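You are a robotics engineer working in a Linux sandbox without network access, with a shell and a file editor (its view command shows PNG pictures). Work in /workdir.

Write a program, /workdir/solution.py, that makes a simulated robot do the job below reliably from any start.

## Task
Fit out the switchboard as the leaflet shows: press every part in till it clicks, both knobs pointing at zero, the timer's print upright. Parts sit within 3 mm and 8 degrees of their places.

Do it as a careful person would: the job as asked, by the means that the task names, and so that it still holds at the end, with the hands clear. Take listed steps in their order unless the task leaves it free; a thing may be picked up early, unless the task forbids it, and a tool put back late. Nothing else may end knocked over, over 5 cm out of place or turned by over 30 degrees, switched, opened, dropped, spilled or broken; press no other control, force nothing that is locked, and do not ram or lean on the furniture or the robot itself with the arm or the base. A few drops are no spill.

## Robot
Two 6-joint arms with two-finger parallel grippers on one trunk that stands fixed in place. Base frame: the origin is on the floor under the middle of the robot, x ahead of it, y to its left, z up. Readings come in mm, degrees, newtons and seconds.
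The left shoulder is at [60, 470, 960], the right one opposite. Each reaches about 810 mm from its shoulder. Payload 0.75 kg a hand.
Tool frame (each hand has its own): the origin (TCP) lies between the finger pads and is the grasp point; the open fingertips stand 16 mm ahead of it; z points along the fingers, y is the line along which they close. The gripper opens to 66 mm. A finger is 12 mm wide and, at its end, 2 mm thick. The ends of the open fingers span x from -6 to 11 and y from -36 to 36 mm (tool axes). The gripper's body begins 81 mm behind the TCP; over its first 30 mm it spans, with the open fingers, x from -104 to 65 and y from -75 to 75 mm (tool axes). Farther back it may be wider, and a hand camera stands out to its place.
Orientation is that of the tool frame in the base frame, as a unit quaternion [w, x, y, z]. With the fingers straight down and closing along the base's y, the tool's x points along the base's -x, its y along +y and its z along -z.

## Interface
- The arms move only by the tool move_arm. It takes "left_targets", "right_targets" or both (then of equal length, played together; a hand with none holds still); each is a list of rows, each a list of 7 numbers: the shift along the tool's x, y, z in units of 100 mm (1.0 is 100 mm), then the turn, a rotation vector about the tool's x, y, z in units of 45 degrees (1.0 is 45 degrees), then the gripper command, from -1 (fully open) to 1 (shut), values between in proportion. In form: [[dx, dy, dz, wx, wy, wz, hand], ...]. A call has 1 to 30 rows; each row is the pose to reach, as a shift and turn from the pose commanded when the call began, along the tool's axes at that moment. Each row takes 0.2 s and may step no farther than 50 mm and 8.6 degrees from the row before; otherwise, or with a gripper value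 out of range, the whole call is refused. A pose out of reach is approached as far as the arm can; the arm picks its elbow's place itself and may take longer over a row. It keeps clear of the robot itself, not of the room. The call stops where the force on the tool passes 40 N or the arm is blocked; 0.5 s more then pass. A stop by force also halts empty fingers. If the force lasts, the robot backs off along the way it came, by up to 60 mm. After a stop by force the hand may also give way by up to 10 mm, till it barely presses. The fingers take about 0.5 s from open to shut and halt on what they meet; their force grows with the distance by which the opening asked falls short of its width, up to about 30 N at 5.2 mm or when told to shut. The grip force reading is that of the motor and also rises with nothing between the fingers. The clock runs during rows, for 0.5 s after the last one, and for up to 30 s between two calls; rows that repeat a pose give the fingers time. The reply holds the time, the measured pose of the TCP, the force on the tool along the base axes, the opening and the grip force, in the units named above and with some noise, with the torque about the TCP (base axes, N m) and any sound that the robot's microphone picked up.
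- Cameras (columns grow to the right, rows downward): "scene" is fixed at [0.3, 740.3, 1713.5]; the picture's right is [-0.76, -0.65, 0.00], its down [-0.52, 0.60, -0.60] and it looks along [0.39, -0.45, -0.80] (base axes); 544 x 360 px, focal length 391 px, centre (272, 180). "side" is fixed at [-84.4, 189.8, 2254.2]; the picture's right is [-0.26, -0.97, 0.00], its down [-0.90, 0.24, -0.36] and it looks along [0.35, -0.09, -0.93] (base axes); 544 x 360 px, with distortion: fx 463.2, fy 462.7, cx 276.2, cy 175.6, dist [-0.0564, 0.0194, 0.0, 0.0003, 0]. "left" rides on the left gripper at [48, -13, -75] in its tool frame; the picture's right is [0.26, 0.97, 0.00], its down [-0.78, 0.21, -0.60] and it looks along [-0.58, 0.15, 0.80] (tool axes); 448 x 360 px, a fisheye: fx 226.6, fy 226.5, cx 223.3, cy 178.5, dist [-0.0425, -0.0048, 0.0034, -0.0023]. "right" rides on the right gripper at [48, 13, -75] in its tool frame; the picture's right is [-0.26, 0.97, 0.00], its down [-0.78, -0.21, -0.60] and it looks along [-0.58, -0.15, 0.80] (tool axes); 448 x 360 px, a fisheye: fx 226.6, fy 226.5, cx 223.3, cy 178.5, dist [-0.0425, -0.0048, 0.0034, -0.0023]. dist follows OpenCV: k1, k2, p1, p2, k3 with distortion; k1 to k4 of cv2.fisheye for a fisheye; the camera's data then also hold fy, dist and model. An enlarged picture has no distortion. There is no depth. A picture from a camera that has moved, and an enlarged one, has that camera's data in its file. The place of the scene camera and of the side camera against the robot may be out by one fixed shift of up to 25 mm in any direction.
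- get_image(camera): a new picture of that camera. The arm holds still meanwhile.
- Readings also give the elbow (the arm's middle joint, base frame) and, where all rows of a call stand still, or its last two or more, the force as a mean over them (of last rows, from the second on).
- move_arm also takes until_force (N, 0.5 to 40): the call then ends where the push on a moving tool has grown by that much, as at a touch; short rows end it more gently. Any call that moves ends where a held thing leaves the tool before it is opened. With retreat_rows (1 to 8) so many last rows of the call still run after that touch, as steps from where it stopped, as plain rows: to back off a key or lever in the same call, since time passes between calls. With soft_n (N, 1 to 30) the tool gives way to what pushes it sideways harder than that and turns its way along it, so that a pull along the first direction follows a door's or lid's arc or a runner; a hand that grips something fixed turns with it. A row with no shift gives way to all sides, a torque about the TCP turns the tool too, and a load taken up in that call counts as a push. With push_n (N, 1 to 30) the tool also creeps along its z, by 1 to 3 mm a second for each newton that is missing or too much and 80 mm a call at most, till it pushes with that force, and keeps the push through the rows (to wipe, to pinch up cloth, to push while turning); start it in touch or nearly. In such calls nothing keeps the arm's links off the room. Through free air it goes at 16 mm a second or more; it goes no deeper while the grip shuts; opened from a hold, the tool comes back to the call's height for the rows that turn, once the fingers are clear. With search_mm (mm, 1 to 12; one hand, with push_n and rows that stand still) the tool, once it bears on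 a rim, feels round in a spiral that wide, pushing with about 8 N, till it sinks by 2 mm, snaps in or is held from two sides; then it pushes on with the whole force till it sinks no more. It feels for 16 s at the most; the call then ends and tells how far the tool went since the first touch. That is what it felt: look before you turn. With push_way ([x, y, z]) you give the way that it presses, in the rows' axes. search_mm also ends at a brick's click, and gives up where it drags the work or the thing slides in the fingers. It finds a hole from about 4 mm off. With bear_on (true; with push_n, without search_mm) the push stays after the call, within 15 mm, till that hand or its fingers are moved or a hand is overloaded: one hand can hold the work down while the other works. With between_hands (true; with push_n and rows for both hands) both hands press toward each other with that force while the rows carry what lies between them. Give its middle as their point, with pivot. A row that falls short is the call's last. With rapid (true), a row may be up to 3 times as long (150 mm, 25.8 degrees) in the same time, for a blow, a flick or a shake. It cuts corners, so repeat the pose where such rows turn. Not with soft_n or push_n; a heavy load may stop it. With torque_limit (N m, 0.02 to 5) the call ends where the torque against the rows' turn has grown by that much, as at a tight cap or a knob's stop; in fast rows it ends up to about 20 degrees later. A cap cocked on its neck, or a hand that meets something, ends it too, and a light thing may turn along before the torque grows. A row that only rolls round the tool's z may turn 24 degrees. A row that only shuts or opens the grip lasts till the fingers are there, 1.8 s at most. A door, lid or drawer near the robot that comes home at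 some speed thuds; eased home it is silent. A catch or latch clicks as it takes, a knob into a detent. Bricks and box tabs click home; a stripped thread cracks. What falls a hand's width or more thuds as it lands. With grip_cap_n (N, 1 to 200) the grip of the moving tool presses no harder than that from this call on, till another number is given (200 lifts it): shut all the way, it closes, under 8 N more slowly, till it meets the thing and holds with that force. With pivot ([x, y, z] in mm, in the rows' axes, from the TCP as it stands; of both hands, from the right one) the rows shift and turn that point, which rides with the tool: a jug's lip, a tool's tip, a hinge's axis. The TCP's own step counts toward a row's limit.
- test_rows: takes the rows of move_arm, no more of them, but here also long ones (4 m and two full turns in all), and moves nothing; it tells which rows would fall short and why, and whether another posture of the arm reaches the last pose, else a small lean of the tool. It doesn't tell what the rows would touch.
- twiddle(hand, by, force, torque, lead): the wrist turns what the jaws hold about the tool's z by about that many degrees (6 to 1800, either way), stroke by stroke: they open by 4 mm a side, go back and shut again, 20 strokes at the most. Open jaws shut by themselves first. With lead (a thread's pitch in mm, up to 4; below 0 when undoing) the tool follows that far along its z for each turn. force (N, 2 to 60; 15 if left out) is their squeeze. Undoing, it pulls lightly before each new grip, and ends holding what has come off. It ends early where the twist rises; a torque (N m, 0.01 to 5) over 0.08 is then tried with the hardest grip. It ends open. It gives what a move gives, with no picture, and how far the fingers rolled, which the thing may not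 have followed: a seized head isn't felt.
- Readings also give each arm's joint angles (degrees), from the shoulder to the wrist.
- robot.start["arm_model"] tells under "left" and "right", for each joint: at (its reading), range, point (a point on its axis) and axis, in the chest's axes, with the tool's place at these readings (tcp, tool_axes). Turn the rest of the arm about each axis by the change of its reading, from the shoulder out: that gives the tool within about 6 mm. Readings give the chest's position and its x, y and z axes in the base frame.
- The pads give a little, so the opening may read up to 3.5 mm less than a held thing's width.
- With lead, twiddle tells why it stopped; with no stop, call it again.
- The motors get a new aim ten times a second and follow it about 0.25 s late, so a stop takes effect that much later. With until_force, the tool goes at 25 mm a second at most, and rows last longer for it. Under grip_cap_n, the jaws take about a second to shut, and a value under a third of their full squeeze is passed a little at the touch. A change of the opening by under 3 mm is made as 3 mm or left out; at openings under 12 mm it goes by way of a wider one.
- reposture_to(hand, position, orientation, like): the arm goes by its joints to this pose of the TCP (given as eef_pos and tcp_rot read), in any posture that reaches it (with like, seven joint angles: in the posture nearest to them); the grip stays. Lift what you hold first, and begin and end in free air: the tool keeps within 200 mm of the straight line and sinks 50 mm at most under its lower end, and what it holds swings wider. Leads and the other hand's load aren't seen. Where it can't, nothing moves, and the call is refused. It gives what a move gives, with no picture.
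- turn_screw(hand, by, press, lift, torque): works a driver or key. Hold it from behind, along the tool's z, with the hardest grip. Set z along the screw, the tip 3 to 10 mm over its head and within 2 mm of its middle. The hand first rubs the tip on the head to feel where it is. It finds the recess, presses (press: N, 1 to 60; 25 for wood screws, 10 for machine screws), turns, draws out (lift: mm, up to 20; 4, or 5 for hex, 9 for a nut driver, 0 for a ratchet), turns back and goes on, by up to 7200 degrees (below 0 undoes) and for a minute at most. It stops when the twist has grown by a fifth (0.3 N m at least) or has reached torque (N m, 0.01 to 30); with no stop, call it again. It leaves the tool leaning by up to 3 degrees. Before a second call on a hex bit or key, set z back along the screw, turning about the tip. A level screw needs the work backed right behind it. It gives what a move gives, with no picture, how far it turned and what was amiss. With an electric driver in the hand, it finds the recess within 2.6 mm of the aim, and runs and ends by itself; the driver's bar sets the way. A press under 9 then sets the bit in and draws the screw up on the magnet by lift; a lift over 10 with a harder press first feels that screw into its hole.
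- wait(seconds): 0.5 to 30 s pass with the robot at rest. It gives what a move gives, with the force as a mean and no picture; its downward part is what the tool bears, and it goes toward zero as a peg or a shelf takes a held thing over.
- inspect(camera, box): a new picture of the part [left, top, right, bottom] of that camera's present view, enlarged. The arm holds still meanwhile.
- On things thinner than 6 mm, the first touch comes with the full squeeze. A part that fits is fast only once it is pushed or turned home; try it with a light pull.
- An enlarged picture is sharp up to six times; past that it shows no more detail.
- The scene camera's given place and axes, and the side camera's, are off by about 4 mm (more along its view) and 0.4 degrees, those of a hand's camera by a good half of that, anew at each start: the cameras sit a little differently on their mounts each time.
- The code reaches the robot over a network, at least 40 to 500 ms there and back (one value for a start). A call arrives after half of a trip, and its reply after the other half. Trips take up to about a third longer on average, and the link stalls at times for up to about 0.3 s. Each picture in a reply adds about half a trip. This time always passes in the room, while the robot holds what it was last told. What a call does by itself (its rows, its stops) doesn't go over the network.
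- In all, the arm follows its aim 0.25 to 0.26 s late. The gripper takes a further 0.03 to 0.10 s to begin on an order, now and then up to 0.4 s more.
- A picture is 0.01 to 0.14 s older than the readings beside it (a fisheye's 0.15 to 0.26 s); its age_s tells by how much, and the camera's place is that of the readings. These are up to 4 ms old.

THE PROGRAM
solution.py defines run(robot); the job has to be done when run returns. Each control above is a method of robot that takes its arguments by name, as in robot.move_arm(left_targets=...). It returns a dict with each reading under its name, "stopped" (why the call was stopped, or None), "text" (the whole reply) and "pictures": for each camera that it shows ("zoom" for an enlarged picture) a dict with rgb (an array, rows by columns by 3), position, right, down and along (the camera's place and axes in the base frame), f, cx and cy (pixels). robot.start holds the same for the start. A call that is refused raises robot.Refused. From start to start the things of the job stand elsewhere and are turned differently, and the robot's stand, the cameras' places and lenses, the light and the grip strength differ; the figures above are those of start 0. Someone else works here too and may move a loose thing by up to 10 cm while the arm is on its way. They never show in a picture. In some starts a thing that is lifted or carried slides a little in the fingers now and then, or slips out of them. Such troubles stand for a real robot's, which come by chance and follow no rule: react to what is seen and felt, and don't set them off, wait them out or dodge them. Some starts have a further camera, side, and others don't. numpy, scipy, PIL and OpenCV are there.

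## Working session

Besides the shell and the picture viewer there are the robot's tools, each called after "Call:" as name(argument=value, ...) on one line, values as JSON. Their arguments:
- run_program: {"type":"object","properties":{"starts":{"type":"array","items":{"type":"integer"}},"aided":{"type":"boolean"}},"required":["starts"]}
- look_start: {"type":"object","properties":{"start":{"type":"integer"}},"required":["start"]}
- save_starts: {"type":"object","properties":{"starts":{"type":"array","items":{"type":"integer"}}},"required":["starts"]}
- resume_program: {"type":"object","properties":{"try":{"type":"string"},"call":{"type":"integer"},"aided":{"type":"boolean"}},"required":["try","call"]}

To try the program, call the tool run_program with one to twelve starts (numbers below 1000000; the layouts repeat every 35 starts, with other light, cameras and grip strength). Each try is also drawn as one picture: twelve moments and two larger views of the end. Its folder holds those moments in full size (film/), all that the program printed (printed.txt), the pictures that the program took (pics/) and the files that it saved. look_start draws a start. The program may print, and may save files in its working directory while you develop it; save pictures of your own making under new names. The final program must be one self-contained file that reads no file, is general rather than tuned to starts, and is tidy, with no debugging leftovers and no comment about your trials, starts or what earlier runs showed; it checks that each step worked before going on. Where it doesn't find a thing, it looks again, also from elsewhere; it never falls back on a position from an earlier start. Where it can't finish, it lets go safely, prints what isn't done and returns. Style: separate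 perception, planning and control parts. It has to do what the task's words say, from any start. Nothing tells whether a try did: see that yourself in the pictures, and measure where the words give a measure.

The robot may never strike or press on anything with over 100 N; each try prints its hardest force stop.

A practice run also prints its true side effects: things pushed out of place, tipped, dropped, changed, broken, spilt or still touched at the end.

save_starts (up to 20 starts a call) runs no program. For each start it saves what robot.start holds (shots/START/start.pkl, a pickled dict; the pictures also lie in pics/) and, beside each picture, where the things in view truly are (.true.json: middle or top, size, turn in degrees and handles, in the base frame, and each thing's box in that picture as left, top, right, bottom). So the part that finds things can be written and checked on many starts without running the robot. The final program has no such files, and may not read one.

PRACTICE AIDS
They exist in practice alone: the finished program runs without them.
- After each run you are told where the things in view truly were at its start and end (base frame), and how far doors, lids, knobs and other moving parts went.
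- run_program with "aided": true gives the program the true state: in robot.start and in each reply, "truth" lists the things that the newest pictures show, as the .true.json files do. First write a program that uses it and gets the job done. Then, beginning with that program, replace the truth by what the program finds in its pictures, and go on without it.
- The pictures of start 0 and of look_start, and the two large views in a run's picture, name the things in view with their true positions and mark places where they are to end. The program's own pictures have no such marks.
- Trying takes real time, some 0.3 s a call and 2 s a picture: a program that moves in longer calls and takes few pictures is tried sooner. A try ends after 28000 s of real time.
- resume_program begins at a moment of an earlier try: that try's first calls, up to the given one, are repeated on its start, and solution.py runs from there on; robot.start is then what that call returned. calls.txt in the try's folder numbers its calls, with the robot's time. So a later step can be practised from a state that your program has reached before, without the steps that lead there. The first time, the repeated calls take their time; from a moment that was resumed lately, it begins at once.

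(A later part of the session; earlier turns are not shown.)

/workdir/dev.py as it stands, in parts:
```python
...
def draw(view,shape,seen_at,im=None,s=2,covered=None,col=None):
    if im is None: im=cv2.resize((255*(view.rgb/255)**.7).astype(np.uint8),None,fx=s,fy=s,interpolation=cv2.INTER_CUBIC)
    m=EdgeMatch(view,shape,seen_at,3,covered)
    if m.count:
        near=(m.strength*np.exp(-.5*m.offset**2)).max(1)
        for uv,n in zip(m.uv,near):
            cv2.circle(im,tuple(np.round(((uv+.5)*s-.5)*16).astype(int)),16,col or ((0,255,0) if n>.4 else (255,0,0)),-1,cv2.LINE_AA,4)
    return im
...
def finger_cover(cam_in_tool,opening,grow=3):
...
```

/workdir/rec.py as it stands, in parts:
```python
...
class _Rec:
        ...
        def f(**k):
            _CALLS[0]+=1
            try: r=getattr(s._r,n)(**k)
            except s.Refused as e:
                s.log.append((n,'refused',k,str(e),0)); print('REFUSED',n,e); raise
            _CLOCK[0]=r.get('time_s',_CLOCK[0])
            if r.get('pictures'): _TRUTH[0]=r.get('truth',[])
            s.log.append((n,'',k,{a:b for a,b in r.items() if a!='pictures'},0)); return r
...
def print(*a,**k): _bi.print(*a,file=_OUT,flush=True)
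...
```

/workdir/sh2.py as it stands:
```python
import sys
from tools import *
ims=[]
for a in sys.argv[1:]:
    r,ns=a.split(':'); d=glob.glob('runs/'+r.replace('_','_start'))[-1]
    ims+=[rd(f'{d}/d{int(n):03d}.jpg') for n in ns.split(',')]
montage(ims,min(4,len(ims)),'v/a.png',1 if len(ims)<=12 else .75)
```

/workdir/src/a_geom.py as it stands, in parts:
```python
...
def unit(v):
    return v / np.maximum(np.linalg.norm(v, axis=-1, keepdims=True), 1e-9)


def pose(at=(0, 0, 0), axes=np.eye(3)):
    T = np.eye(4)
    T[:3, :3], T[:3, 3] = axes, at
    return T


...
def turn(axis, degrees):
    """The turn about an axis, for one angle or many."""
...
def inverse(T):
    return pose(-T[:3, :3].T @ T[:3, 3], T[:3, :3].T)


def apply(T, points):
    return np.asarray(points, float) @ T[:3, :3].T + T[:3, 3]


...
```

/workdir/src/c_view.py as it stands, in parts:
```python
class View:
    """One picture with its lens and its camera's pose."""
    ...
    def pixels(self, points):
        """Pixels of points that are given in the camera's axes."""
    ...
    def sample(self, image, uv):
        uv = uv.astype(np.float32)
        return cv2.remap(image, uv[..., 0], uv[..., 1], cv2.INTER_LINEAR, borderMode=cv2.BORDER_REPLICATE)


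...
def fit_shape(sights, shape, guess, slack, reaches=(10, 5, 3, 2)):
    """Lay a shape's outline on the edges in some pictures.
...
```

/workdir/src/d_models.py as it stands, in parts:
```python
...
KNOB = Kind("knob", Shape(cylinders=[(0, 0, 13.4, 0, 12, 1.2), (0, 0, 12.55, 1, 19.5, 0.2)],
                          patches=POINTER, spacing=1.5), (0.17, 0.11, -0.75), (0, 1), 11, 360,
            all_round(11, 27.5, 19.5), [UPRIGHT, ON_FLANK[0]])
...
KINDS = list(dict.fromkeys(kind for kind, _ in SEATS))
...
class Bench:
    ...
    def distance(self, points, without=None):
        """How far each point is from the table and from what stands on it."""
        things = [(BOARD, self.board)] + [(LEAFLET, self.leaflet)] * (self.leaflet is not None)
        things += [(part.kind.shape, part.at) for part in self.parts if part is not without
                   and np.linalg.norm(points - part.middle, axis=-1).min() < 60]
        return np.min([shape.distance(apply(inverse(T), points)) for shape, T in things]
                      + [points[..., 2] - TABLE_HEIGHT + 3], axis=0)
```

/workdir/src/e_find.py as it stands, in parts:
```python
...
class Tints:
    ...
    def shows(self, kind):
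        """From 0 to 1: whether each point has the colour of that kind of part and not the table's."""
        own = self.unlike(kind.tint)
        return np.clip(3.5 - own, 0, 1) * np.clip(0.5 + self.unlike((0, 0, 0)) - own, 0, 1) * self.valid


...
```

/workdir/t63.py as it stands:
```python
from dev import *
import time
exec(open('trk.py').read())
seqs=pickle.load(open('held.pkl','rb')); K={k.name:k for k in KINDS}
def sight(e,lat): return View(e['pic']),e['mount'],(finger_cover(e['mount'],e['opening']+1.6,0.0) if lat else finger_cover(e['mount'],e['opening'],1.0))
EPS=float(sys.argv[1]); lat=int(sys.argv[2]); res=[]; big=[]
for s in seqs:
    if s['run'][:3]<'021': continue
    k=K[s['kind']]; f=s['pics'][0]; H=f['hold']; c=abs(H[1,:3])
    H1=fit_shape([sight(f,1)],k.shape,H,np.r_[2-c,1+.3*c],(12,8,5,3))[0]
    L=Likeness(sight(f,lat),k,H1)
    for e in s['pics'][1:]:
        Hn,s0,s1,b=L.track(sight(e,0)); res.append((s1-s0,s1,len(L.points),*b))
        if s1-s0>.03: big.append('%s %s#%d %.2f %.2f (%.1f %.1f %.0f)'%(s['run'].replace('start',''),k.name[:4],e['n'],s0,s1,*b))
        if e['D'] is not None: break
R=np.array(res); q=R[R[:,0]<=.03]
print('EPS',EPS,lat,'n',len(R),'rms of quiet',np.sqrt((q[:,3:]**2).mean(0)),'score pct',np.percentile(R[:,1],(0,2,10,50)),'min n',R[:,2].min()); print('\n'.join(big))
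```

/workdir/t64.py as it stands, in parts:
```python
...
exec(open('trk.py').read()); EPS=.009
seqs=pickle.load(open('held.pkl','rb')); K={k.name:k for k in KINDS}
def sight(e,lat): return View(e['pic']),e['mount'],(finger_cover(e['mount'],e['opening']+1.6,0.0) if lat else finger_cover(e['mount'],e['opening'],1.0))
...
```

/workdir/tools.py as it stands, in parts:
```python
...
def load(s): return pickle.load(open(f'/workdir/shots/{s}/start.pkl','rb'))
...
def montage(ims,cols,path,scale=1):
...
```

```bash
cd /workdir; cat exp7.py; cat mk.sh; sed -n '/red lens/,$p' runs/023_start13/out.txt | grep -v study | sed -n '1,1p' ; awk '/^== red lens/{f=1} /^== yellow/{f=0} f' runs/023_start13/out.txt | cut -c1-150 | head -60
```

```text
_feel=Fitter.feel_in; _rng=np.random.default_rng(1); _tested=set()
def feel(self,arm,mouth,start,width):
    kind=arm.load.kind
    if id(arm.load) not in _tested:
        _tested.add(id(arm.load))
        for t in range(5):
            a=_rng.uniform(0,6.28); r=(2.5 if t else 0); off=np.array([r*np.cos(a),r*np.sin(a),0])
            out=arm.linkage.frames(arm.q)[0][:3,0]
            s,w=(0,2) if t==0 else (-3,3)
            print('  TRIAL',kind.name,'true hole at',-np.array([off@out,off@np.cross((0,0,1),out)]))
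            ok=_feel(self,arm,pose(off)@mouth,s,w); print('  RESULT',ok)
            arm.lift(22)
            if t==2:
                q=arm.q.copy(); arm.reset(arm.q-arm.lag(arm.q,0)); print('  tiny reset',arm.q-q,_CLOCK[0])
            arm.lower(mouth@inverse(arm.hold),7); self.see_load(arm)
    return _feel(self,arm,mouth,start,width)
Fitter.feel_in=feel
def do(self):
    self.persist(2,self.get_bearings)
    for i in (0,2,3,6): self.persist(6,self.advance,*SEATS[i])
Job.do=do
#!/bin/bash
cd /workdir; awk 1 src/[a-z]_*.py "$@" rec.py > solution.py; python3 -m py_compile solution.py
== red lens right stops 1 rough  cost 1.9 width 22 z [ 0.5 -0.  -0.9] t=192
== red lens right stops 1 rough  cost 1.9 width 22 z [ 0.5 -0.  -0.9] t=192
      travel miss [-0.2 -2.   1.8 -0.  -0.8  0.5]
[15 c89]    see 0.92 [-0.7 -0.6 -2.1] 0.2 err [ 4.4 -5.7 -2.4] tilt 0/0
    at pick [ 0.2 -1.4  0.3] [-8.3 -7.   3.7]
    put [-3.2  0.4 -1.9] [-2.3  0.7  3.9]
    put [-3.4  0.7 -3.4] [-3.4 -0.9  3.5]
    put [-3.2  0.7 -3.8] [-6.3 -0.1  7.8]
    put [-2.8  0.5 -3.9] [-7.8  0.3 14.4]
[16 c116]  study red lens right [ 379.5 -523.5  749.7] 0.85 err [ 3.1 -7.8 -5.3] tilt 0/0 True
== porcelain fuse left stops 0   cost 2.3 width 46 z [-0.   0.8 -0.7] t=244
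[17 c119]    see 0.90 [-1.3  0.3 -2.5] 0.5 err [ 6.7 -4.2 -2.3] tilt 89/90
    at pick [0.3 0.5 0.4] [-4.5  6.7  3. ]
[18 c132]    held 45.1 0.83 [ 0.8  0.3 -2.9 -2.1 -0.1  0. ]
[19 c134]    held 45.1 0.88 [-0.  -0.4  3.3  2.   0.3 -0. ]
[20 c136]    held 45.1 0.89 [-0.   0.4  0.5  0.2  0.3 -0.1]
[21 c140]    held 45.1 0.92 [ 0.   1.5  4.   8.   0.1 -0.2]
    off plan 3.3 8.1
    board 0.75 [-1.5  1.6 -1.3 -0.4 -0.2 -0.1]
    over [-1.1 -0.2  3.7]
    down [ 0.1 -0.6  2.6] [-9.6  8.8  4.8]
    rub -1.2 0.0 1.5 [-0.7  0.7  2.7] [-9.9 -5.2  4.9]
    rub -0.5 -0.2 1.5 [-0.  -0.4  2.5] [-3.   3.4  8. ]
    rub 0.1 -0.4 2.0 [-0.1  0.6  2.4] [-3.4 -4.1  5.5]
    rub 0.8 -0.3 2.1 [ 1.5 -2.7  0.3] [1.1 2.1 3.8]
    rub 1.4 -0.6 2.6 [ 1.7 -2.8 -0.9] [ 3.9 -5.3  7.2]
    rub 2.0 -0.7 1.9 [ 1.4 -2.9 -2.2] [-13.6   2.    3.9]
    push 5 [-0.7 -3.   9.1] [ 0.2 -2.2  5.2]
    push 10 [-0.4 -2.9  8.1] [-2.7 -0.3 10.9]
    push 15 [-0.4 -2.9  7.6] [-6.4  1.3 14.9]
    push 19 [-0.4 -2.8  7.1] [10.2 -8.9 23.5]
    push 23 [-0.5 -2.8  7.2] [-2.5 -0.3 24.1]
    board 0.70 [-2.   2.  -1.2 -0.3 -0.1 -0.1]
[22 c158]    seat 0.75 [ 0.2  0.9 14.1  0.4  0.3  0.1]
[23 c161]    held 45.3 0.90 [-0.4  0.1 -3.8 -3.1  0.6  0.1]
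    off plan 0.7 5.1
    board 0.70 [-0.5  0.7 -0.2  0.1  0.1 -0.1]
       []
  TROUBLE stopped in row 2 (left hand): the force on the tool passed its limit at 40 N (the readings are from after the stop); the commanded pose is n
    put [ 0.8 -1.2  2.7] [-6.6  8.2  8.9]
[24 c178]  study green lens left [529.9 103.  749.7] 0.82 err [ 8.1 -3.3 -5.4] tilt 0/0 True
[25 c180]  study porcelain fuse left [436.8 111.5 752.1] 0.84 err [ 8.1 -4.2 -3.1] tilt 90/90 True
== porcelain fuse left stops 0   cost 2.3 width 46 z [-0.   0.8 -0.6] t=337
[26 c182]    see 0.87 [-1.9 -1.4 -3.3] 0.1 err [ 6.3 -5.5 -3.2] tilt 90/90
    at pick [-0.9  0.2  0.1] [-4.5  7.7  4.3]
[27 c191]    held 45.3 0.78 [-0.4 -0.1  0.5  0.1 -0.4  0. ]
[28 c193]    held 45.3 0.84 [-0.5 -0.1  0.3 -0.3 -0.  -0.1]
[29 c197]    held 45.3 0.84 [-0.7 -0.5  0.3 -0.2 -0.  -0.3]
    board 0.66 [-0.4  0.1  0.1 -0.6 -0.5  0. ]
    over [-1.4  1.   2.8]
    down [ 0.8 -1.   0.9] [-4.2  5.   3. ]
    rub -1.2 0.0 1.5 [-1.3  0.6 -1.1] [-2.8 -3.5  4.8]
    rub -0.5 0.0 1.5 [-1.   0.4 -2.8] [-1.1  4.8  7.2]
    push 5 [-0.8  0.8  6.3] [-2.4  2.2  7.1]
    push 10 [-0.9  0.7  4.6] [-4.1  4.4 14.7]
      heard snap
    push 15 [-1.   0.8  1.3] [-2.2  1.9 17.1]
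    board 0.71 [-0.   0.4 -0.2 -0.5 -0.3 -0. ]
[30 c213]    seat 0.58 [ 0.2 -0.4  0.9  0.9  0.2  0.4]
== porcelain fuse left stops 1   cost 8.2 width 46 z [-0.   1.  -0.3] t=384
[31 c215]    see 0.89 [ 0.3  1.  -3.9] 0.5 err [ 8.7 -3.6 -3.8] tilt 89/90
```

```bash
cd /workdir; time python t63.py 0.009 1
```

```text
EPS 0.009 1 n 215 rms of quiet [0.11 0.34 0.79] score pct [0.4  0.49 0.57 0.71] min n 335.0
022_14 rela#53 0.53 0.73 (-1.0 1.5 -4)
023_13 porc#21 0.62 0.66 (-0.4 1.0 4)
023_14 rela#62 0.84 0.94 (-0.4 1.0 -2)
023_14 rela#65 0.21 0.71 (0.8 3.5 6)
023_14 rela#66 0.29 0.72 (0.8 3.5 4)
023_14 rela#75 0.31 0.79 (-1.8 1.0 -1)
023_14 rela#76 0.31 0.84 (-1.8 1.0 -1)
023_14 knob#109 0.63 0.68 (-0.2 1.0 -2)
023_14 knob#110 0.59 0.65 (-0.2 1.0 -2)
023_15 porc#35 0.44 0.57 (-0.4 0.5 4)
023_15 porc#36 0.54 0.58 (-0.6 1.0 6)
023_8 porc#19 0.22 0.50 (-2.8 1.0 -2)
023_8 porc#20 0.22 0.47 (-3.0 1.0 0)
023_8 smal#35 0.69 0.82 (-0.4 1.5 4)
023_8 smal#36 0.76 0.83 (-0.4 1.5 4)
real	0m55.134s
user	0m52.061s
sys	0m2.953s
```

```bash
cd /workdir; cat > trk.py <<'EOF'
def edge_directions(view):
    """For each pixel a complex number, its angle twice that of the edge there and its size near 1 on a clear edge;
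    and a mask of the crests of such edges."""
    tone, faint = cv2.GaussianBlur(np.sqrt(view.tone + 0.01), (0, 0), 1.0), EPS
    field = ((cv2.Sobel(tone, -1, 1, 0) + 1j * cv2.Sobel(tone, -1, 0, 1)) ** 2).mean(2) / (8 * faint) ** 2
    slope = 100 * np.sqrt(field)
    crests = cv2.Canny(slope.real.astype(np.int16), slope.imag.astype(np.int16), 110, 110, L2gradient=True)
    return field / (abs(field) + 1), crests > 0
EPS=0.009; ROT=2.0
class Likeness:
    def __init__(self, sight, kind, hold):
        view, camera, covered = sight
        field, crests = edge_directions(view)
        rows, columns = np.nonzero(crests)
        rays = unit(np.c_[(np.c_[columns, rows] - view.centre) / view.focal, np.ones(len(rows))])
        into, points = inverse(hold) @ camera, np.zeros_like(rays)
        for _ in range(40):
            left = kind.shape.distance(apply(into, points)) - 0.5
            points += rays * np.clip(left, 0, 50)[:, None]
        on_part = np.flatnonzero((left < 0.1) & ~covered(points))
        on_part = on_part[::len(on_part) // 600 + 1]
        self.hold, self.points, self.marks = hold, apply(camera, points[on_part]), field[rows, columns][on_part]

    def track(self, sight):
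        view, camera, _ = sight
        field = edge_directions(view)[0]
        field = np.dstack([field.real, field.imag]).astype(np.float32)
        centre = self.points.mean(0)
        ray = unit((centre - camera[:3, 3]) * [1, 0, 1]); over = np.cross(ray, [0, 1, 0])
        def slide(s): return pose(centre + s[0] * over + s[1] * ray) @ turn("y", s[2]) @ pose(-centre)
        def scores(steps, blur, every):
            M = np.array([inverse(camera) @ slide(s) for s in steps])
            P = self.points[::every] @ M[:, :3, :3].transpose(0, 2, 1) + M[:, None, :3, 3]
            seen = view.sample(cv2.GaussianBlur(field, (0, 0), blur), view.pixels(P.reshape(-1, 3)).reshape(len(M), -1, 2))
            m=self.marks[::every]
            return (seen[...,0]@m.real+seen[...,1]@m.imag) / (abs(m) ** 2).sum()
        best = np.zeros(3)
        for spans, counts, blur in (((9, 8, 18), (31, 9, 13), 2.0), ((0.8, 2, 3), (9, 9, 9), 0.5)):
            steps = best + np.array(list(itertools.product(*(np.linspace(-a, a, n) for a, n in zip(spans, counts)))))
            sc = scores(steps, blur, 2)
            best = steps[np.argmax(sc - 0.004 * np.linalg.norm(steps * [1, 1, ROT], axis=1))]
        s0, s1 = scores([np.zeros(3), best], 0.5, 1)
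        return slide(best) @ self.hold, s0, s1, best
EOF
cat > t63.py <<'EOF'
from dev import *
import time
exec(open('trk.py').read())
seqs=pickle.load(open('held.pkl','rb')); K={k.name:k for k in KINDS}
def sight(e,lat): return View(e['pic']),e['mount'],(finger_cover(e['mount'],e['opening']+1.6,0.0) if lat else finger_cover(e['mount'],e['opening'],1.0))
EPS=float(sys.argv[1]); ROT=float(sys.argv[2]); res=[]; big=[]
for s in seqs:
    if s['run'][:3]<'020': continue
    k=K[s['kind']]; f=s['pics'][0]; H=f['hold']; c=abs(H[1,:3])
    H1=fit_shape([sight(f,1)],k.shape,H,np.r_[2-c,1+.3*c],(12,8,5,3))[0]
    L=Likeness(sight(f,1),k,H1)
    for e in s['pics'][1:]:
        Hn,s0,s1,b=L.track(sight(e,0)); res.append((s1-s0,s1,len(L.points),*b))
        Hold=inverse(e['tool'])@e['T'][0]; tip=np.array([0,0,k.bottom])
        D='' if e['D'] is None else ' D%.1f keep %.1f new %.1f'%(e['D'],*[max([e['D']]+[r[2] for r in e['rub'][:1]])+(apply(inverse(Hold)@X,tip)-tip)[2] for X in (H1,Hn)])
        if s1-s0>.03: big.append('%s %s w%d #%d %.2f %.2f (%.1f %.1f %.0f)%s'%(s['run'].replace('start',''),k.name[:4],s['width'],e['n'],s0,s1,*b,D))
        if e['D'] is not None: break
R=np.array(res); q=R[R[:,0]<=.03]
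print('EPS',EPS,ROT,'n',len(R),'rms of quiet',np.sqrt((q[:,3:]**2).mean(0)),'score pct',np.percentile(R[:,1],(0,2,10,50)),'min n',R[:,2].min()); print('\n'.join(big))
EOF
(python t63.py 0.009 2 > a1.txt &  python t63.py 0.006 2 > a2.txt; wait); cat a1.txt a2.txt
```

```text
EPS 0.009 2.0 n 426 rms of quiet [0.09 0.28 0.32] score pct [0.35 0.53 0.62 0.73] min n 324.0
020_38 rela w29 #71 0.69 0.75 (-0.2 0.5 -2)
020_38 rela w29 #78 0.64 0.74 (-0.2 -0.5 -1)
020_38 rela w29 #79 0.64 0.74 (-0.2 -0.5 -2)
020_39 porc w58 #27 0.63 0.69 (0.0 0.0 -2)
020_39 smal w44 #38 0.43 0.65 (-0.8 1.5 -1)
020_39 smal w44 #39 0.42 0.62 (-1.0 1.0 -2)
020_39 smal w44 #40 0.33 0.53 (-2.0 -4.0 -5)
020_40 smal w44 #31 0.49 0.53 (0.4 0.0 0)
020_40 smal w14 #37 0.69 0.76 (0.4 0.0 2)
020_40 rela w29 #44 0.06 0.35 (-9.6 -4.0 2)
020_40 time w45 #61 0.77 0.82 (0.4 -0.5 0)
020_40 time w45 #62 0.72 0.79 (0.2 -0.5 1)
020_41 porc w58 #18 0.70 0.74 (0.2 0.5 1)
020_41 porc w58 #19 0.64 0.69 (0.2 0.5 0)
020_41 rela w29 #48 0.72 0.85 (-0.2 0.0 3)
020_41 rela w29 #49 0.38 0.82 (0.2 -1.0 12)
020_44 porc w58 #16 0.31 0.69 (-1.8 1.0 2)
020_44 porc w58 #17 0.31 0.66 (-1.6 1.0 1)
020_44 porc w58 #18 0.32 0.66 (-1.6 1.0 2)
020_44 porc w58 #24 0.45 0.73 (-0.8 2.5 2)
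020_44 smal w44 #33 0.77 0.80 (0.2 0.5 -1)
020_44 smal w44 #34 0.76 0.80 (0.2 0.0 0)
020_44 rela w29 #43 0.24 0.62 (-2.6 0.5 1)
020_44 rela w29 #44 0.20 0.57 (-2.4 0.0 2)
020_44 knob w27 #86 0.28 0.79 (-1.0 1.0 -1)
020_44 knob w27 #87 0.24 0.76 (-1.2 1.0 -2)
020_44 knob w27 #91 0.20 0.73 (-1.6 3.5 0)
022_14 rela w29 #53 0.40 0.72 (-1.4 3.0 -4)
023_13 porc w46 #28 0.60 0.64 (0.4 0.5 1)
023_13 porc w46 #29 0.54 0.61 (0.4 0.5 1) D0.9 keep 0.7 new 0.9
023_13 time w45 #83 0.67 0.72 (0.8 -1.0 1)
023_13 time w45 #84 0.61 0.67 (0.8 -1.0 2) D-3.0 keep -3.5 new -3.0
023_14 rela w44 #62 0.86 0.95 (-0.4 1.0 -2)
023_14 rela w29 #65 0.19 0.73 (0.8 3.5 5)
023_14 rela w29 #66 0.25 0.73 (0.8 4.0 4) D7.0 keep 3.1 new -1.4
023_14 rela w29 #75 0.29 0.84 (-1.8 1.5 -1)
023_14 rela w29 #76 0.28 0.87 (-1.8 1.0 -1) D-0.1 keep 0.2 new 0.1
023_14 knob w28 #109 0.65 0.71 (-0.2 1.5 -1)
023_14 knob w28 #110 0.62 0.67 (-0.2 1.0 -1) D1.7 keep 2.1 new 1.1
023_15 porc w46 #35 0.46 0.59 (-0.4 0.5 4)
023_15 smal w32 #45 0.60 0.63 (0.4 0.0 0)
023_7 porc w46 #33 0.47 0.52 (0.4 -0.5 1)
023_8 porc w46 #19 0.20 0.52 (-3.2 2.0 -2)
023_8 porc w46 #20 0.22 0.53 (-3.2 1.5 -2) D1.2 keep 4.4 new 1.1
023_8 smal w32 #35 0.70 0.81 (-0.2 1.0 2)
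023_8 smal w32 #36 0.74 0.84 (-0.2 1.0 1) D-1.7 keep 0.4 new -0.5
EPS 0.006 2.0 n 426 rms of quiet [0.1 0.3 0.3] score pct [0.4  0.48 0.56 0.7 ] min n 300.0
020_38 rela w29 #63 0.74 0.78 (0.2 0.0 0)
020_38 rela w29 #71 0.71 0.74 (-0.2 0.5 -1)
020_38 rela w29 #78 0.65 0.72 (-0.2 -0.5 -1)
020_38 rela w29 #79 0.66 0.72 (-0.2 -0.5 -1)
020_39 porc w58 #27 0.67 0.72 (-0.2 -0.5 -1)
020_39 smal w44 #38 0.48 0.64 (-0.8 -2.0 0)
020_39 smal w44 #39 0.47 0.60 (-1.2 -2.5 -1)
020_39 smal w44 #40 0.37 0.52 (-2.2 -3.0 -2)
020_39 rela w29 #46 0.77 0.81 (0.4 0.5 2)
020_39 rela w29 #47 0.75 0.79 (0.4 0.5 1)
020_40 smal w44 #31 0.46 0.50 (0.4 -0.5 0)
020_40 smal w14 #37 0.58 0.64 (0.4 0.0 2)
020_40 rela w29 #44 0.06 0.40 (-9.6 -2.0 1)
020_40 time w45 #61 0.74 0.79 (0.4 -0.5 1)
020_40 time w45 #62 0.71 0.76 (0.4 -0.5 1)
020_41 porc w58 #18 0.66 0.70 (0.2 0.5 1)
020_41 porc w58 #19 0.63 0.67 (0.2 0.5 0)
020_41 rela w29 #48 0.75 0.86 (-0.2 0.0 3)
020_41 rela w29 #49 0.43 0.83 (0.2 -1.0 12)
020_44 porc w58 #16 0.34 0.68 (-1.6 1.0 2)
020_44 porc w58 #17 0.33 0.65 (-1.6 1.0 1)
020_44 porc w58 #18 0.33 0.66 (-1.6 1.0 2)
020_44 porc w58 #24 0.48 0.73 (-0.8 2.0 1)
020_44 rela w29 #43 0.25 0.65 (-2.6 0.5 2)
020_44 rela w29 #44 0.21 0.62 (-2.6 0.0 2)
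020_44 knob w27 #86 0.23 0.57 (-1.2 1.0 -2)
020_44 knob w27 #87 0.22 0.55 (-1.2 1.0 -2)
020_44 knob w27 #91 0.15 0.50 (-1.6 3.0 0)
022_14 rela w29 #53 0.44 0.72 (-1.2 2.5 -4)
023_13 porc w46 #28 0.59 0.65 (0.4 0.5 1)
023_13 porc w46 #29 0.55 0.63 (0.4 0.5 1) D0.9 keep 0.7 new 0.9
023_13 time w45 #83 0.68 0.73 (0.8 -1.5 1)
023_13 time w45 #84 0.63 0.69 (0.8 -1.5 2) D-3.0 keep -3.5 new -2.8
023_14 rela w44 #62 0.86 0.94 (-0.4 1.0 -1)
023_14 rela w29 #65 0.20 0.74 (0.8 4.0 5)
023_14 rela w29 #66 0.28 0.74 (0.8 4.0 4) D7.0 keep 3.1 new -1.4
023_14 rela w29 #75 0.31 0.83 (-1.8 1.0 -1)
023_14 rela w29 #76 0.30 0.86 (-1.8 1.0 -1) D-0.1 keep 0.2 new 0.1
023_14 knob w28 #109 0.62 0.67 (-0.2 1.0 -1)
023_14 knob w28 #110 0.60 0.65 (-0.2 1.0 -1) D1.7 keep 2.1 new 1.1
023_15 porc w46 #35 0.47 0.58 (-0.4 0.5 4)
023_15 smal w32 #45 0.64 0.68 (0.4 0.5 1)
023_7 porc w46 #33 0.53 0.59 (0.4 -0.5 1)
023_8 porc w46 #19 0.23 0.55 (-2.4 1.0 1)
023_8 porc w46 #20 0.25 0.55 (-3.2 1.5 -2) D1.2 keep 4.4 new 1.1
023_8 smal w32 #35 0.71 0.81 (-0.4 1.0 3)
023_8 smal w32 #36 0.75 0.81 (-0.2 0.5 1) D-1.7 keep 0.4 new 0.0
```

```bash
cd /workdir; grep -h -i "TROUBLE\|thud" runs/02[0-3]*/out.txt | sed 's/ c[0-9]*$//' | cut -c1-110 | sort | uniq -c | sort -rn; grep -n -B6 -A12 "^\[44 c" runs/020_start40/out.txt | cut -c1-140
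```

```text
      8   TROUBLE the fingers didn't shut on the part
      7   TROUBLE the part doesn't go in
      6   TROUBLE the part isn't where it was
      4   TROUBLE the part lies wrongly in the fingers
      4   TROUBLE the part isn't held as it should be
      4   TROUBLE something is in the way
      3 <run_path>.Trouble: out of reach
      3   TROUBLE in recovery stopped in row 5 (left hand): the force on the tool passed its limit at 40 N (the readin
      3     raise Trouble("out of reach")
      2   TROUBLE the part isn't on its seat
      2   TROUBLE stopped in row 6 (right hand): the force on the tool passed its limit at 40 N (the readings are from
      2   TROUBLE stopped in row 2 (left hand): the force on the tool passed its limit at 40 N (the readings are from 
      2   TROUBLE out of reach
      1 <run_path>.Trouble: the part doesn't go in
      1 <run_path>.Trouble: stopped stopped in row 4 (right hand): the force on the tool passed its limit at 46 N (the
      1   TROUBLE stopped stopped in row 5 (left hand): the held thing left the tool; the commanded pose is now the me
      1   TROUBLE stopped stopped in row 2 (right hand): the force on the tool passed its limit at 46 N (the readings 
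      1   TROUBLE stopped in row 12 (left hand): the force on the tool passed its limit at 42 N (the readings are from
      1   TROUBLE stopped in row 12 (left hand): the arm was blocked; the commanded pose is now the measured one
      1   TROUBLE in recovery stopped in row 5 (right hand): the force on the tool passed its limit at 40 N (the readi
      1     raise Trouble("the part doesn't go in")
      1     raise Trouble("stopped " + reply["stopped"])
      1       heard thud
114-[41 c260]    held 28.1 0.88 [-0.   0.2  0.3  0.4 -0.2  0.1]
115-    put [1.6 0.2 1.4] [-3.1 -3.2 14.5]
116-== relay right stops 0 twist 0 cost 2.1 width 29 z [-0.   0.8 -0.7] t=551
117-[42 c268]    see 0.81 [0.7 0.2 0.4] 1.0 err [ 1.7 -1.1  0.8] tilt 90/91
118-    at pick [-1.  -0.5 -0.9]
119-[43 c276]    held 28.1 0.92 [ 0.6 -0.5  0.3  0.4 -0.   0. ]
120:[44 c279]    held 28.1 0.39 [ 0.1  1.3  0.9 10.4 -0.5  0.2]
121-  TROUBLE the part isn't held as it should be
122-    put [ 3.  -0.6  2.6] [-6.8 -6.1 15.7]
123-[45 c289]  study relay right [ 365.6 -231.   762.1] 0.88 err [ 2.5 -1.   0.8] tilt 89/91 None
124-== relay right stops 0 twist 0 cost 2.2 width 29 z [-0.   0.8 -0.6] t=598
125-[46 c291]    see 0.78 [ 0.4  0.5 -0.5] 0.5 err [ 2.8 -0.6  0.1] tilt 89/91
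126-    at pick [-0.1 -0.8 -0.4]
127-[47 c299]    held 28.1 0.85 [-0.1 -0.8 -1.  -1.3 -0.2 -0.4]
128-[48 c301]    held 28.1 0.78 [-0.  -0.5  0.   0.3  0.1  0.8]
129-[49 c303]    held 28.1 0.79 [ 0.2 -0.2 -0.8 -0.1 -0.4 -0.6]
130-    board 0.63 [-0.2  0.5  0.4  0.1 -0.1 -0. ]
131-    over [-0.2 -0.9  0.8]
132-    rub [-0.1 -0.2  0.6] [-9.4 -3.6  4.5]
```

```bash
cd /workdir; python sh2.py 020_40:42,43,44 2>&1 | tail -1; grep -il "left the tool\|leaves the tool\|slipped\|has left" runs/*/out.txt runs/*/calls.txt runs/*/printed.txt 2>/dev/null | head
```

```text
runs/020_start44/out.txt
runs/012_start27/printed.txt
```

View /workdir/v/a.png

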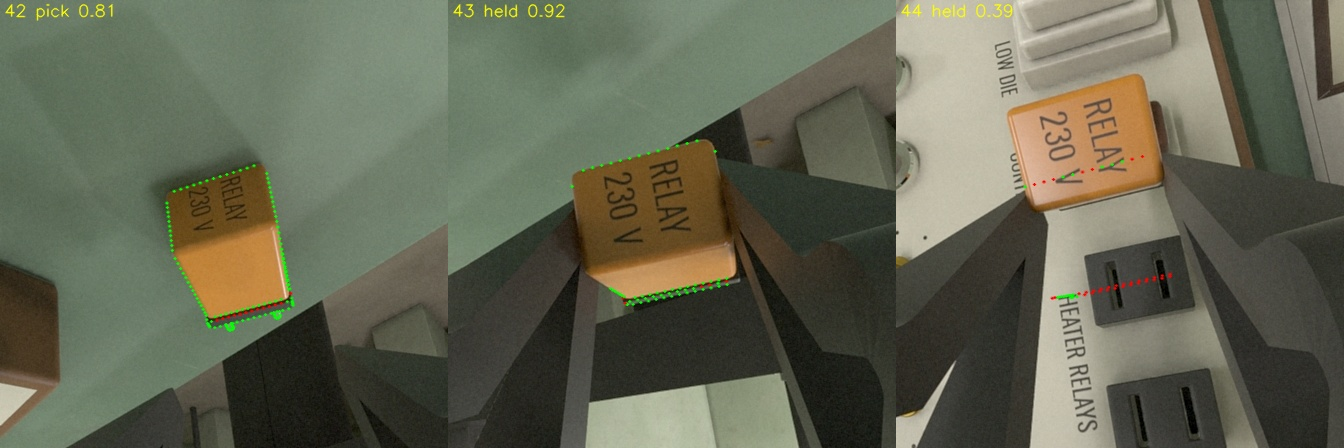

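```bash
cd /workdir; grep -n -B12 -A22 "left the tool" runs/020_start44/out.txt | cut -c1-150; grep -n -B5 -A8 "left the tool\|slipped" runs/012_start27/printed.txt | cut -c1-150 | head -30
```

```text
35-    over [-0.7  1.6  0.6]
36-    rub [-0.4  0.8 -1.3] [-2.   1.1  4.9]
37-    rub [-0.3  0.9 -4.1] [-2.9  1.   5.1]
38-    push 5 [-0.3  0.8  6.7] [-11.5   5.2   9. ]
39-    push 10 [-0.3  0.6  5.6] [-5.2  3.4 15.7]
40-      heard snap
41-    push 15 [-0.2  1.   1.3] [ 7.9 -2.1 15.8]
42-    board 0.68 [-0.3 -0.4  0.2 -0.1 -0.  -0.2]
43-[19 c129]    seat 0.47 [ 0.2 -0.3  0.8  1.3 -0.1 -0.7]
44-== porcelain fuse left stops 1 twist 0 cost 6.3 width 58 z [-0.  1. -0.] t=261
45-[20 c131]    see 0.75 [-0.4  0.5 -0.8] 0.1 err [ 4.4 -4.9 -0.7] tilt 89/90
46-    at pick [-0.4 -0.  -1. ]
47:  TROUBLE stopped stopped in row 5 (left hand): the held thing left the tool; the commanded pose is now the measured one
48-[21 c140]  study porcelain fuse left [490.8 215.2 752.3] 0.84 err [ 3.9 -4.8 -0.5] tilt 89/90 None
49-== porcelain fuse left stops 1 twist 0 cost 6.3 width 58 z [-0.  1. -0.] t=281
50-[22 c142]    see 0.83 [ 0.2  0.  -0.5] 0.2 err [ 4.  -4.8 -0.3] tilt 89/90
51-    at pick [ 5.6 -2.8  6.6]
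52-[23 c151]    held 57.2 0.84 [-0.1 -0.2  0.1  0.3  0.1  0.5]
53-    off plan 9.0 1.0
54-[24 c153]    held 57.2 0.80 [ 0.   2.1 -0.5 -1.2 -0.4 -0.2]
55-    off plan 10.8 1.9
56-    put [-0.   0.2 -0.3] [-3.2  0.9 11.9]
57-== porcelain fuse left stops 0 twist 0 cost 3.2 width 58 z [-0.   0.7 -0.8] t=312
58-[25 c161]    see 0.80 [-0.9 -1.6 -0.4] 0.4 err [ 5.1 -4.8 -0.3] tilt 89/90
59-    at pick [ 4.9 -2.6  7.1]
60-[26 c171]    held 57.2 0.87 [ 0.8 -0.7  0.  -1.1 -0.4  0.4]
61-    off plan 7.7 1.7
62-[27 c173]    held 57.2 0.74 [-0.4  0.1 -0.9  0.   0.3  0.2]
63-    off plan 8.0 1.5
64-[28 c175]    held 57.2 0.75 [-0.3  0.1 -0.3 -0.3  0.2  0.3]
65-[29 c177]    held 57.2 0.77 [ 0.3  0.1 -0.5 -0.1  0.  -0. ]
66-    board 0.70 [-1.2  0.  -0.   0.  -0.1  0.1]
67-    over [ 0.4 -1.7  4.3]
68-    rub [ 1.  -0.9 -1. ] [ 2.7 -1.4  1.9]
69-    rub [ 0.3  0.7 -1.6] [-4.3  3.1  1.4]
96-[-0.05  0.79 -0.04  1.62  0.33 -0.05]
97-up [ 1.7   3.35 51.59  1.44 -0.67  0.25]
98-end 0.71 [-0.35  0.19 -0.25  1.57 -0.58 -0.95]
99-===== red lens left 0.1 tool z [-0.  0. -1.] x [ 1. -0. -0.]
100-see 0.76 [-0.09  5.89  0.23 -0.08  0.24 -0.01] z 0.23150667577704098
101:STOPPED stopped in row 8 (left hand): the held thing left the tool; the commanded pose is now the measured one
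102-at pick [1.29 1.62 0.94]
103-shut op 37.2 gf 28.9 F [ 3.6 -1.9  2.3] ['stops so far: 2, the hardest at 40 N']
104-lifted op 36.0 gf 32.3 F [-0.8  0.1 -6. ] ['stops so far: 2, the hardest at 40 N']
105-held 0.32 [-4.65  0.37 -2.85 -0.17  0.17  0.  ] tool [ 3.59  1.99 -3.88  0.13  0.12 -0.22] [0.25 0.1  0.5  0.79 2.2  3.  ]
106-held2 0.33 [ 0.08  0.17 -0.79 -0.44  0.04 -0.  ]
107-board 0.58 [-0.72  0.4   0.44  0.04 -0.71  0.13]
108- land [ 2.46 -1.53 14.49 -1.92  0.1   0.22] [-0.35 -0.52 -0.69  0.75  0.1  -0.44]
109- land [-0.42  0.04  8.77 -0.78 -0.55 -0.24] [ 0.15 -0.3   0.08 -0.31  0.02  0.02]
```

```bash
cd /workdir; cat > t65.py <<'EOF'
from dev import *
seqs=pickle.load(open('held.pkl','rb')); K={k.name:k for k in KINDS}
def sight(e): return View(e['pic']),e['mount'],finger_cover(e['mount'],e['opening']+1.6,0.0)
def contrasts(sight,T):
    view, camera, covered = sight
    line, contrasts = np.array([(x, 0, 19.9) for x in range(3, 11)]), {}
    for angle in range(-180, 180, 3):
        ends = [apply(inverse(camera) @ T @ turn("z", angle + half), line) for half in (0, 180)]
        light, dark = (view.sample(view.tone, view.pixels(end)[None]).mean() + 0.01 for end in ends)
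        contrasts[angle] = np.log(light / dark) * all((view.shows(end) & ~covered(end)).mean() > 0.7 for end in ends)
    return contrasts
sup={}
for s in seqs:
    k=K[s['kind']]; f=s['pics'][0]; H=f['hold']; c=abs(H[1,:3])
    H1,su,_=fit_shape([sight(f)],k.shape,H,np.r_[2-c,1+.3*c],(12,8,5,3)); sup.setdefault(k.name,[]).append(su)
    if k is KNOB:
        l=''
        for e in s['pics']:
            C=contrasts(sight(e),H1); a=max(C,key=C.get); n=max((x for x in C if abs(x)<22),key=C.get)
            l+=' | #%d %d %.1f'%(e['n'],a,C[a])+('' if a==n else ' near %d %.1f'%(n,C[n]))
        print(s['run'],s['stops'],'face %.2f'%unit(apply(inverse(H1),f['mount'][:3,3])-(0,0,19.5))[2],l)
for k,v in sup.items(): print(k,len(v),np.sort(v)[:5],np.median(v))
import glob
n=0
for d in sorted(glob.glob('runs/023*')):
    st,log=pickle.load(open(d+'/log.pkl','rb'))
    import collections
    print(d,collections.Counter((x[0],str(x[3].get('heard'))) for x in log if isinstance(x[3],dict) and x[3].get('heard')))
EOF
python t65.py
```

```text
020_start38 0 face 0.86  | #122 0 2.1 | #123 -3 1.0 | #124 -3 1.0
020_start38 0 face 0.82  | #127 -3 1.4 | #128 6 1.5 | #129 6 1.7 | #130 6 1.4
020_start39 0 face 0.54  | #87 -3 2.2 | #88 -3 1.6 | #89 0 1.6
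020_start39 0 face 0.68  | #92 3 1.6 | #93 -6 2.3 | #94 -3 2.3
020_start40 0 face 0.71  | #80 6 1.3 | #81 0 1.7 | #82 3 1.6
020_start40 0 face 0.69  | #85 3 1.5 | #86 0 2.3 | #87 -3 2.3
020_start44 0 face 0.70  | #85 6 1.5 | #86 -12 1.9 | #87 -12 1.9
020_start44 1 face 0.93  | #90 -3 1.8 | #91 -3 0.9
020_start44 0 face 0.84  | #93 12 2.1 | #94 0 1.0 | #95 9 0.9
020_start49 0 face 0.95  | #99 6 1.5 | #100 -6 1.1 | #101 -6 1.1 | #102 -6 1.1
020_start49 0 face 0.70  | #105 -3 1.6 | #106 -6 0.8 | #107 -6 0.8
023_start1 0 face 0.98  | #379 6 1.2 | #380 -3 1.4 | #381 -3 1.4 | #382 -6 1.4
023_start1 1 face 0.54  | #385 75 0.7 near 18 0.1 | #386 90 0.9 near 21 0.0
023_start1 0 face 0.82  | #388 -3 2.1 | #389 -6 1.5 | #390 -6 1.4 | #391 -6 1.4
023_start13 0 face 0.94  | #110 6 1.7 | #111 -6 2.4 | #112 -3 2.4
023_start13 0 face 0.83  | #115 -6 1.6 | #116 -6 2.6 | #117 3 2.6
023_start14 0 face 0.94  | #108 6 1.5 | #109 -12 1.1 | #110 -9 1.1
023_start14 0 face 0.70  | #113 -6 1.5 | #114 -6 0.7 | #115 -6 0.7
023_start15 0 face 0.94  | #92 -3 1.6 | #93 -3 1.8 | #94 0 1.7
023_start15 0 face 0.98  | #97 -6 2.0 | #98 -3 1.6 | #99 -3 1.5
023_start7 0 face 0.86  | #90 -6 1.3 | #91 -3 1.0 | #92 -3 1.0
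023_start7 0 face 0.54  | #95 0 1.3 | #96 -3 0.9 | #97 -3 0.8
023_start8 0 face 0.85  | #77 3 1.7 | #78 -147 0.9 near -6 0.8 | #79 -3 1.6
023_start8 0 face 0.85  | #82 -3 1.5 | #83 6 1.6 | #84 6 1.6
porcelain fuse 64 [0.3  0.42 0.58 0.62 0.65] 0.7705705612357612
small fuse 30 [0.5  0.62 0.64 0.66 0.68] 0.7597385730353989
relay 60 [0.3  0.31 0.64 0.65 0.65] 0.7696457369783255
timer 14 [0.46 0.65 0.68 0.72 0.78] 0.7929343449420926
red lens 13 [0.68 0.72 0.75 0.76 0.76] 0.7715214920880455
yellow lens 12 [0.71 0.74 0.76 0.76 0.78] 0.7777345843369383
green lens 11 [0.63 0.64 0.7  0.71 0.73] 0.7309295033179539
knob 24 [0.14 0.45 0.54 0.56 0.56] 0.5853355179959187
runs/023_start1 Counter({('move_arm', 'snap'): 10})
runs/023_start13 Counter({('move_arm', 'snap'): 10, ('move_arm', 'thud'): 1})
runs/023_start14 Counter({('move_arm', 'snap'): 11})
runs/023_start15 Counter({('move_arm', 'snap'): 10})
runs/023_start7 Counter({('move_arm', 'snap'): 11})
runs/023_start8 Counter({('move_arm', 'snap'): 11})
```

```bash
cd /workdir; cat > t66.py <<'EOF'
from dev import *
seqs=pickle.load(open('held.pkl','rb')); K={k.name:k for k in KINDS}
def sight(e): return View(e['pic']),e['mount'],finger_cover(e['mount'],e['opening']+1.6,0.0)
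ims=[]
for s in seqs:
    k=K[s['kind']]; f=s['pics'][0]; H=f['hold']; c=abs(H[1,:3])
    H1,su,_=fit_shape([sight(f)],k.shape,H,np.r_[2-c,1+.3*c],(12,8,5,3))
    if su<.47:
        v,m,cov=sight(f); im=draw(v,k.shape,inverse(m)@H1,s=1,covered=cov); cv2.putText(im,'%s #%d %.2f'%(s['run'],f['n'],su),(4,16),0,.55,(255,255,0),1,cv2.LINE_AA); ims.append(cv2.resize(im,(400,400)))
montage(ims,4,'v/a.png',1)
EOF
python t66.py
```

```text
(no output)
```

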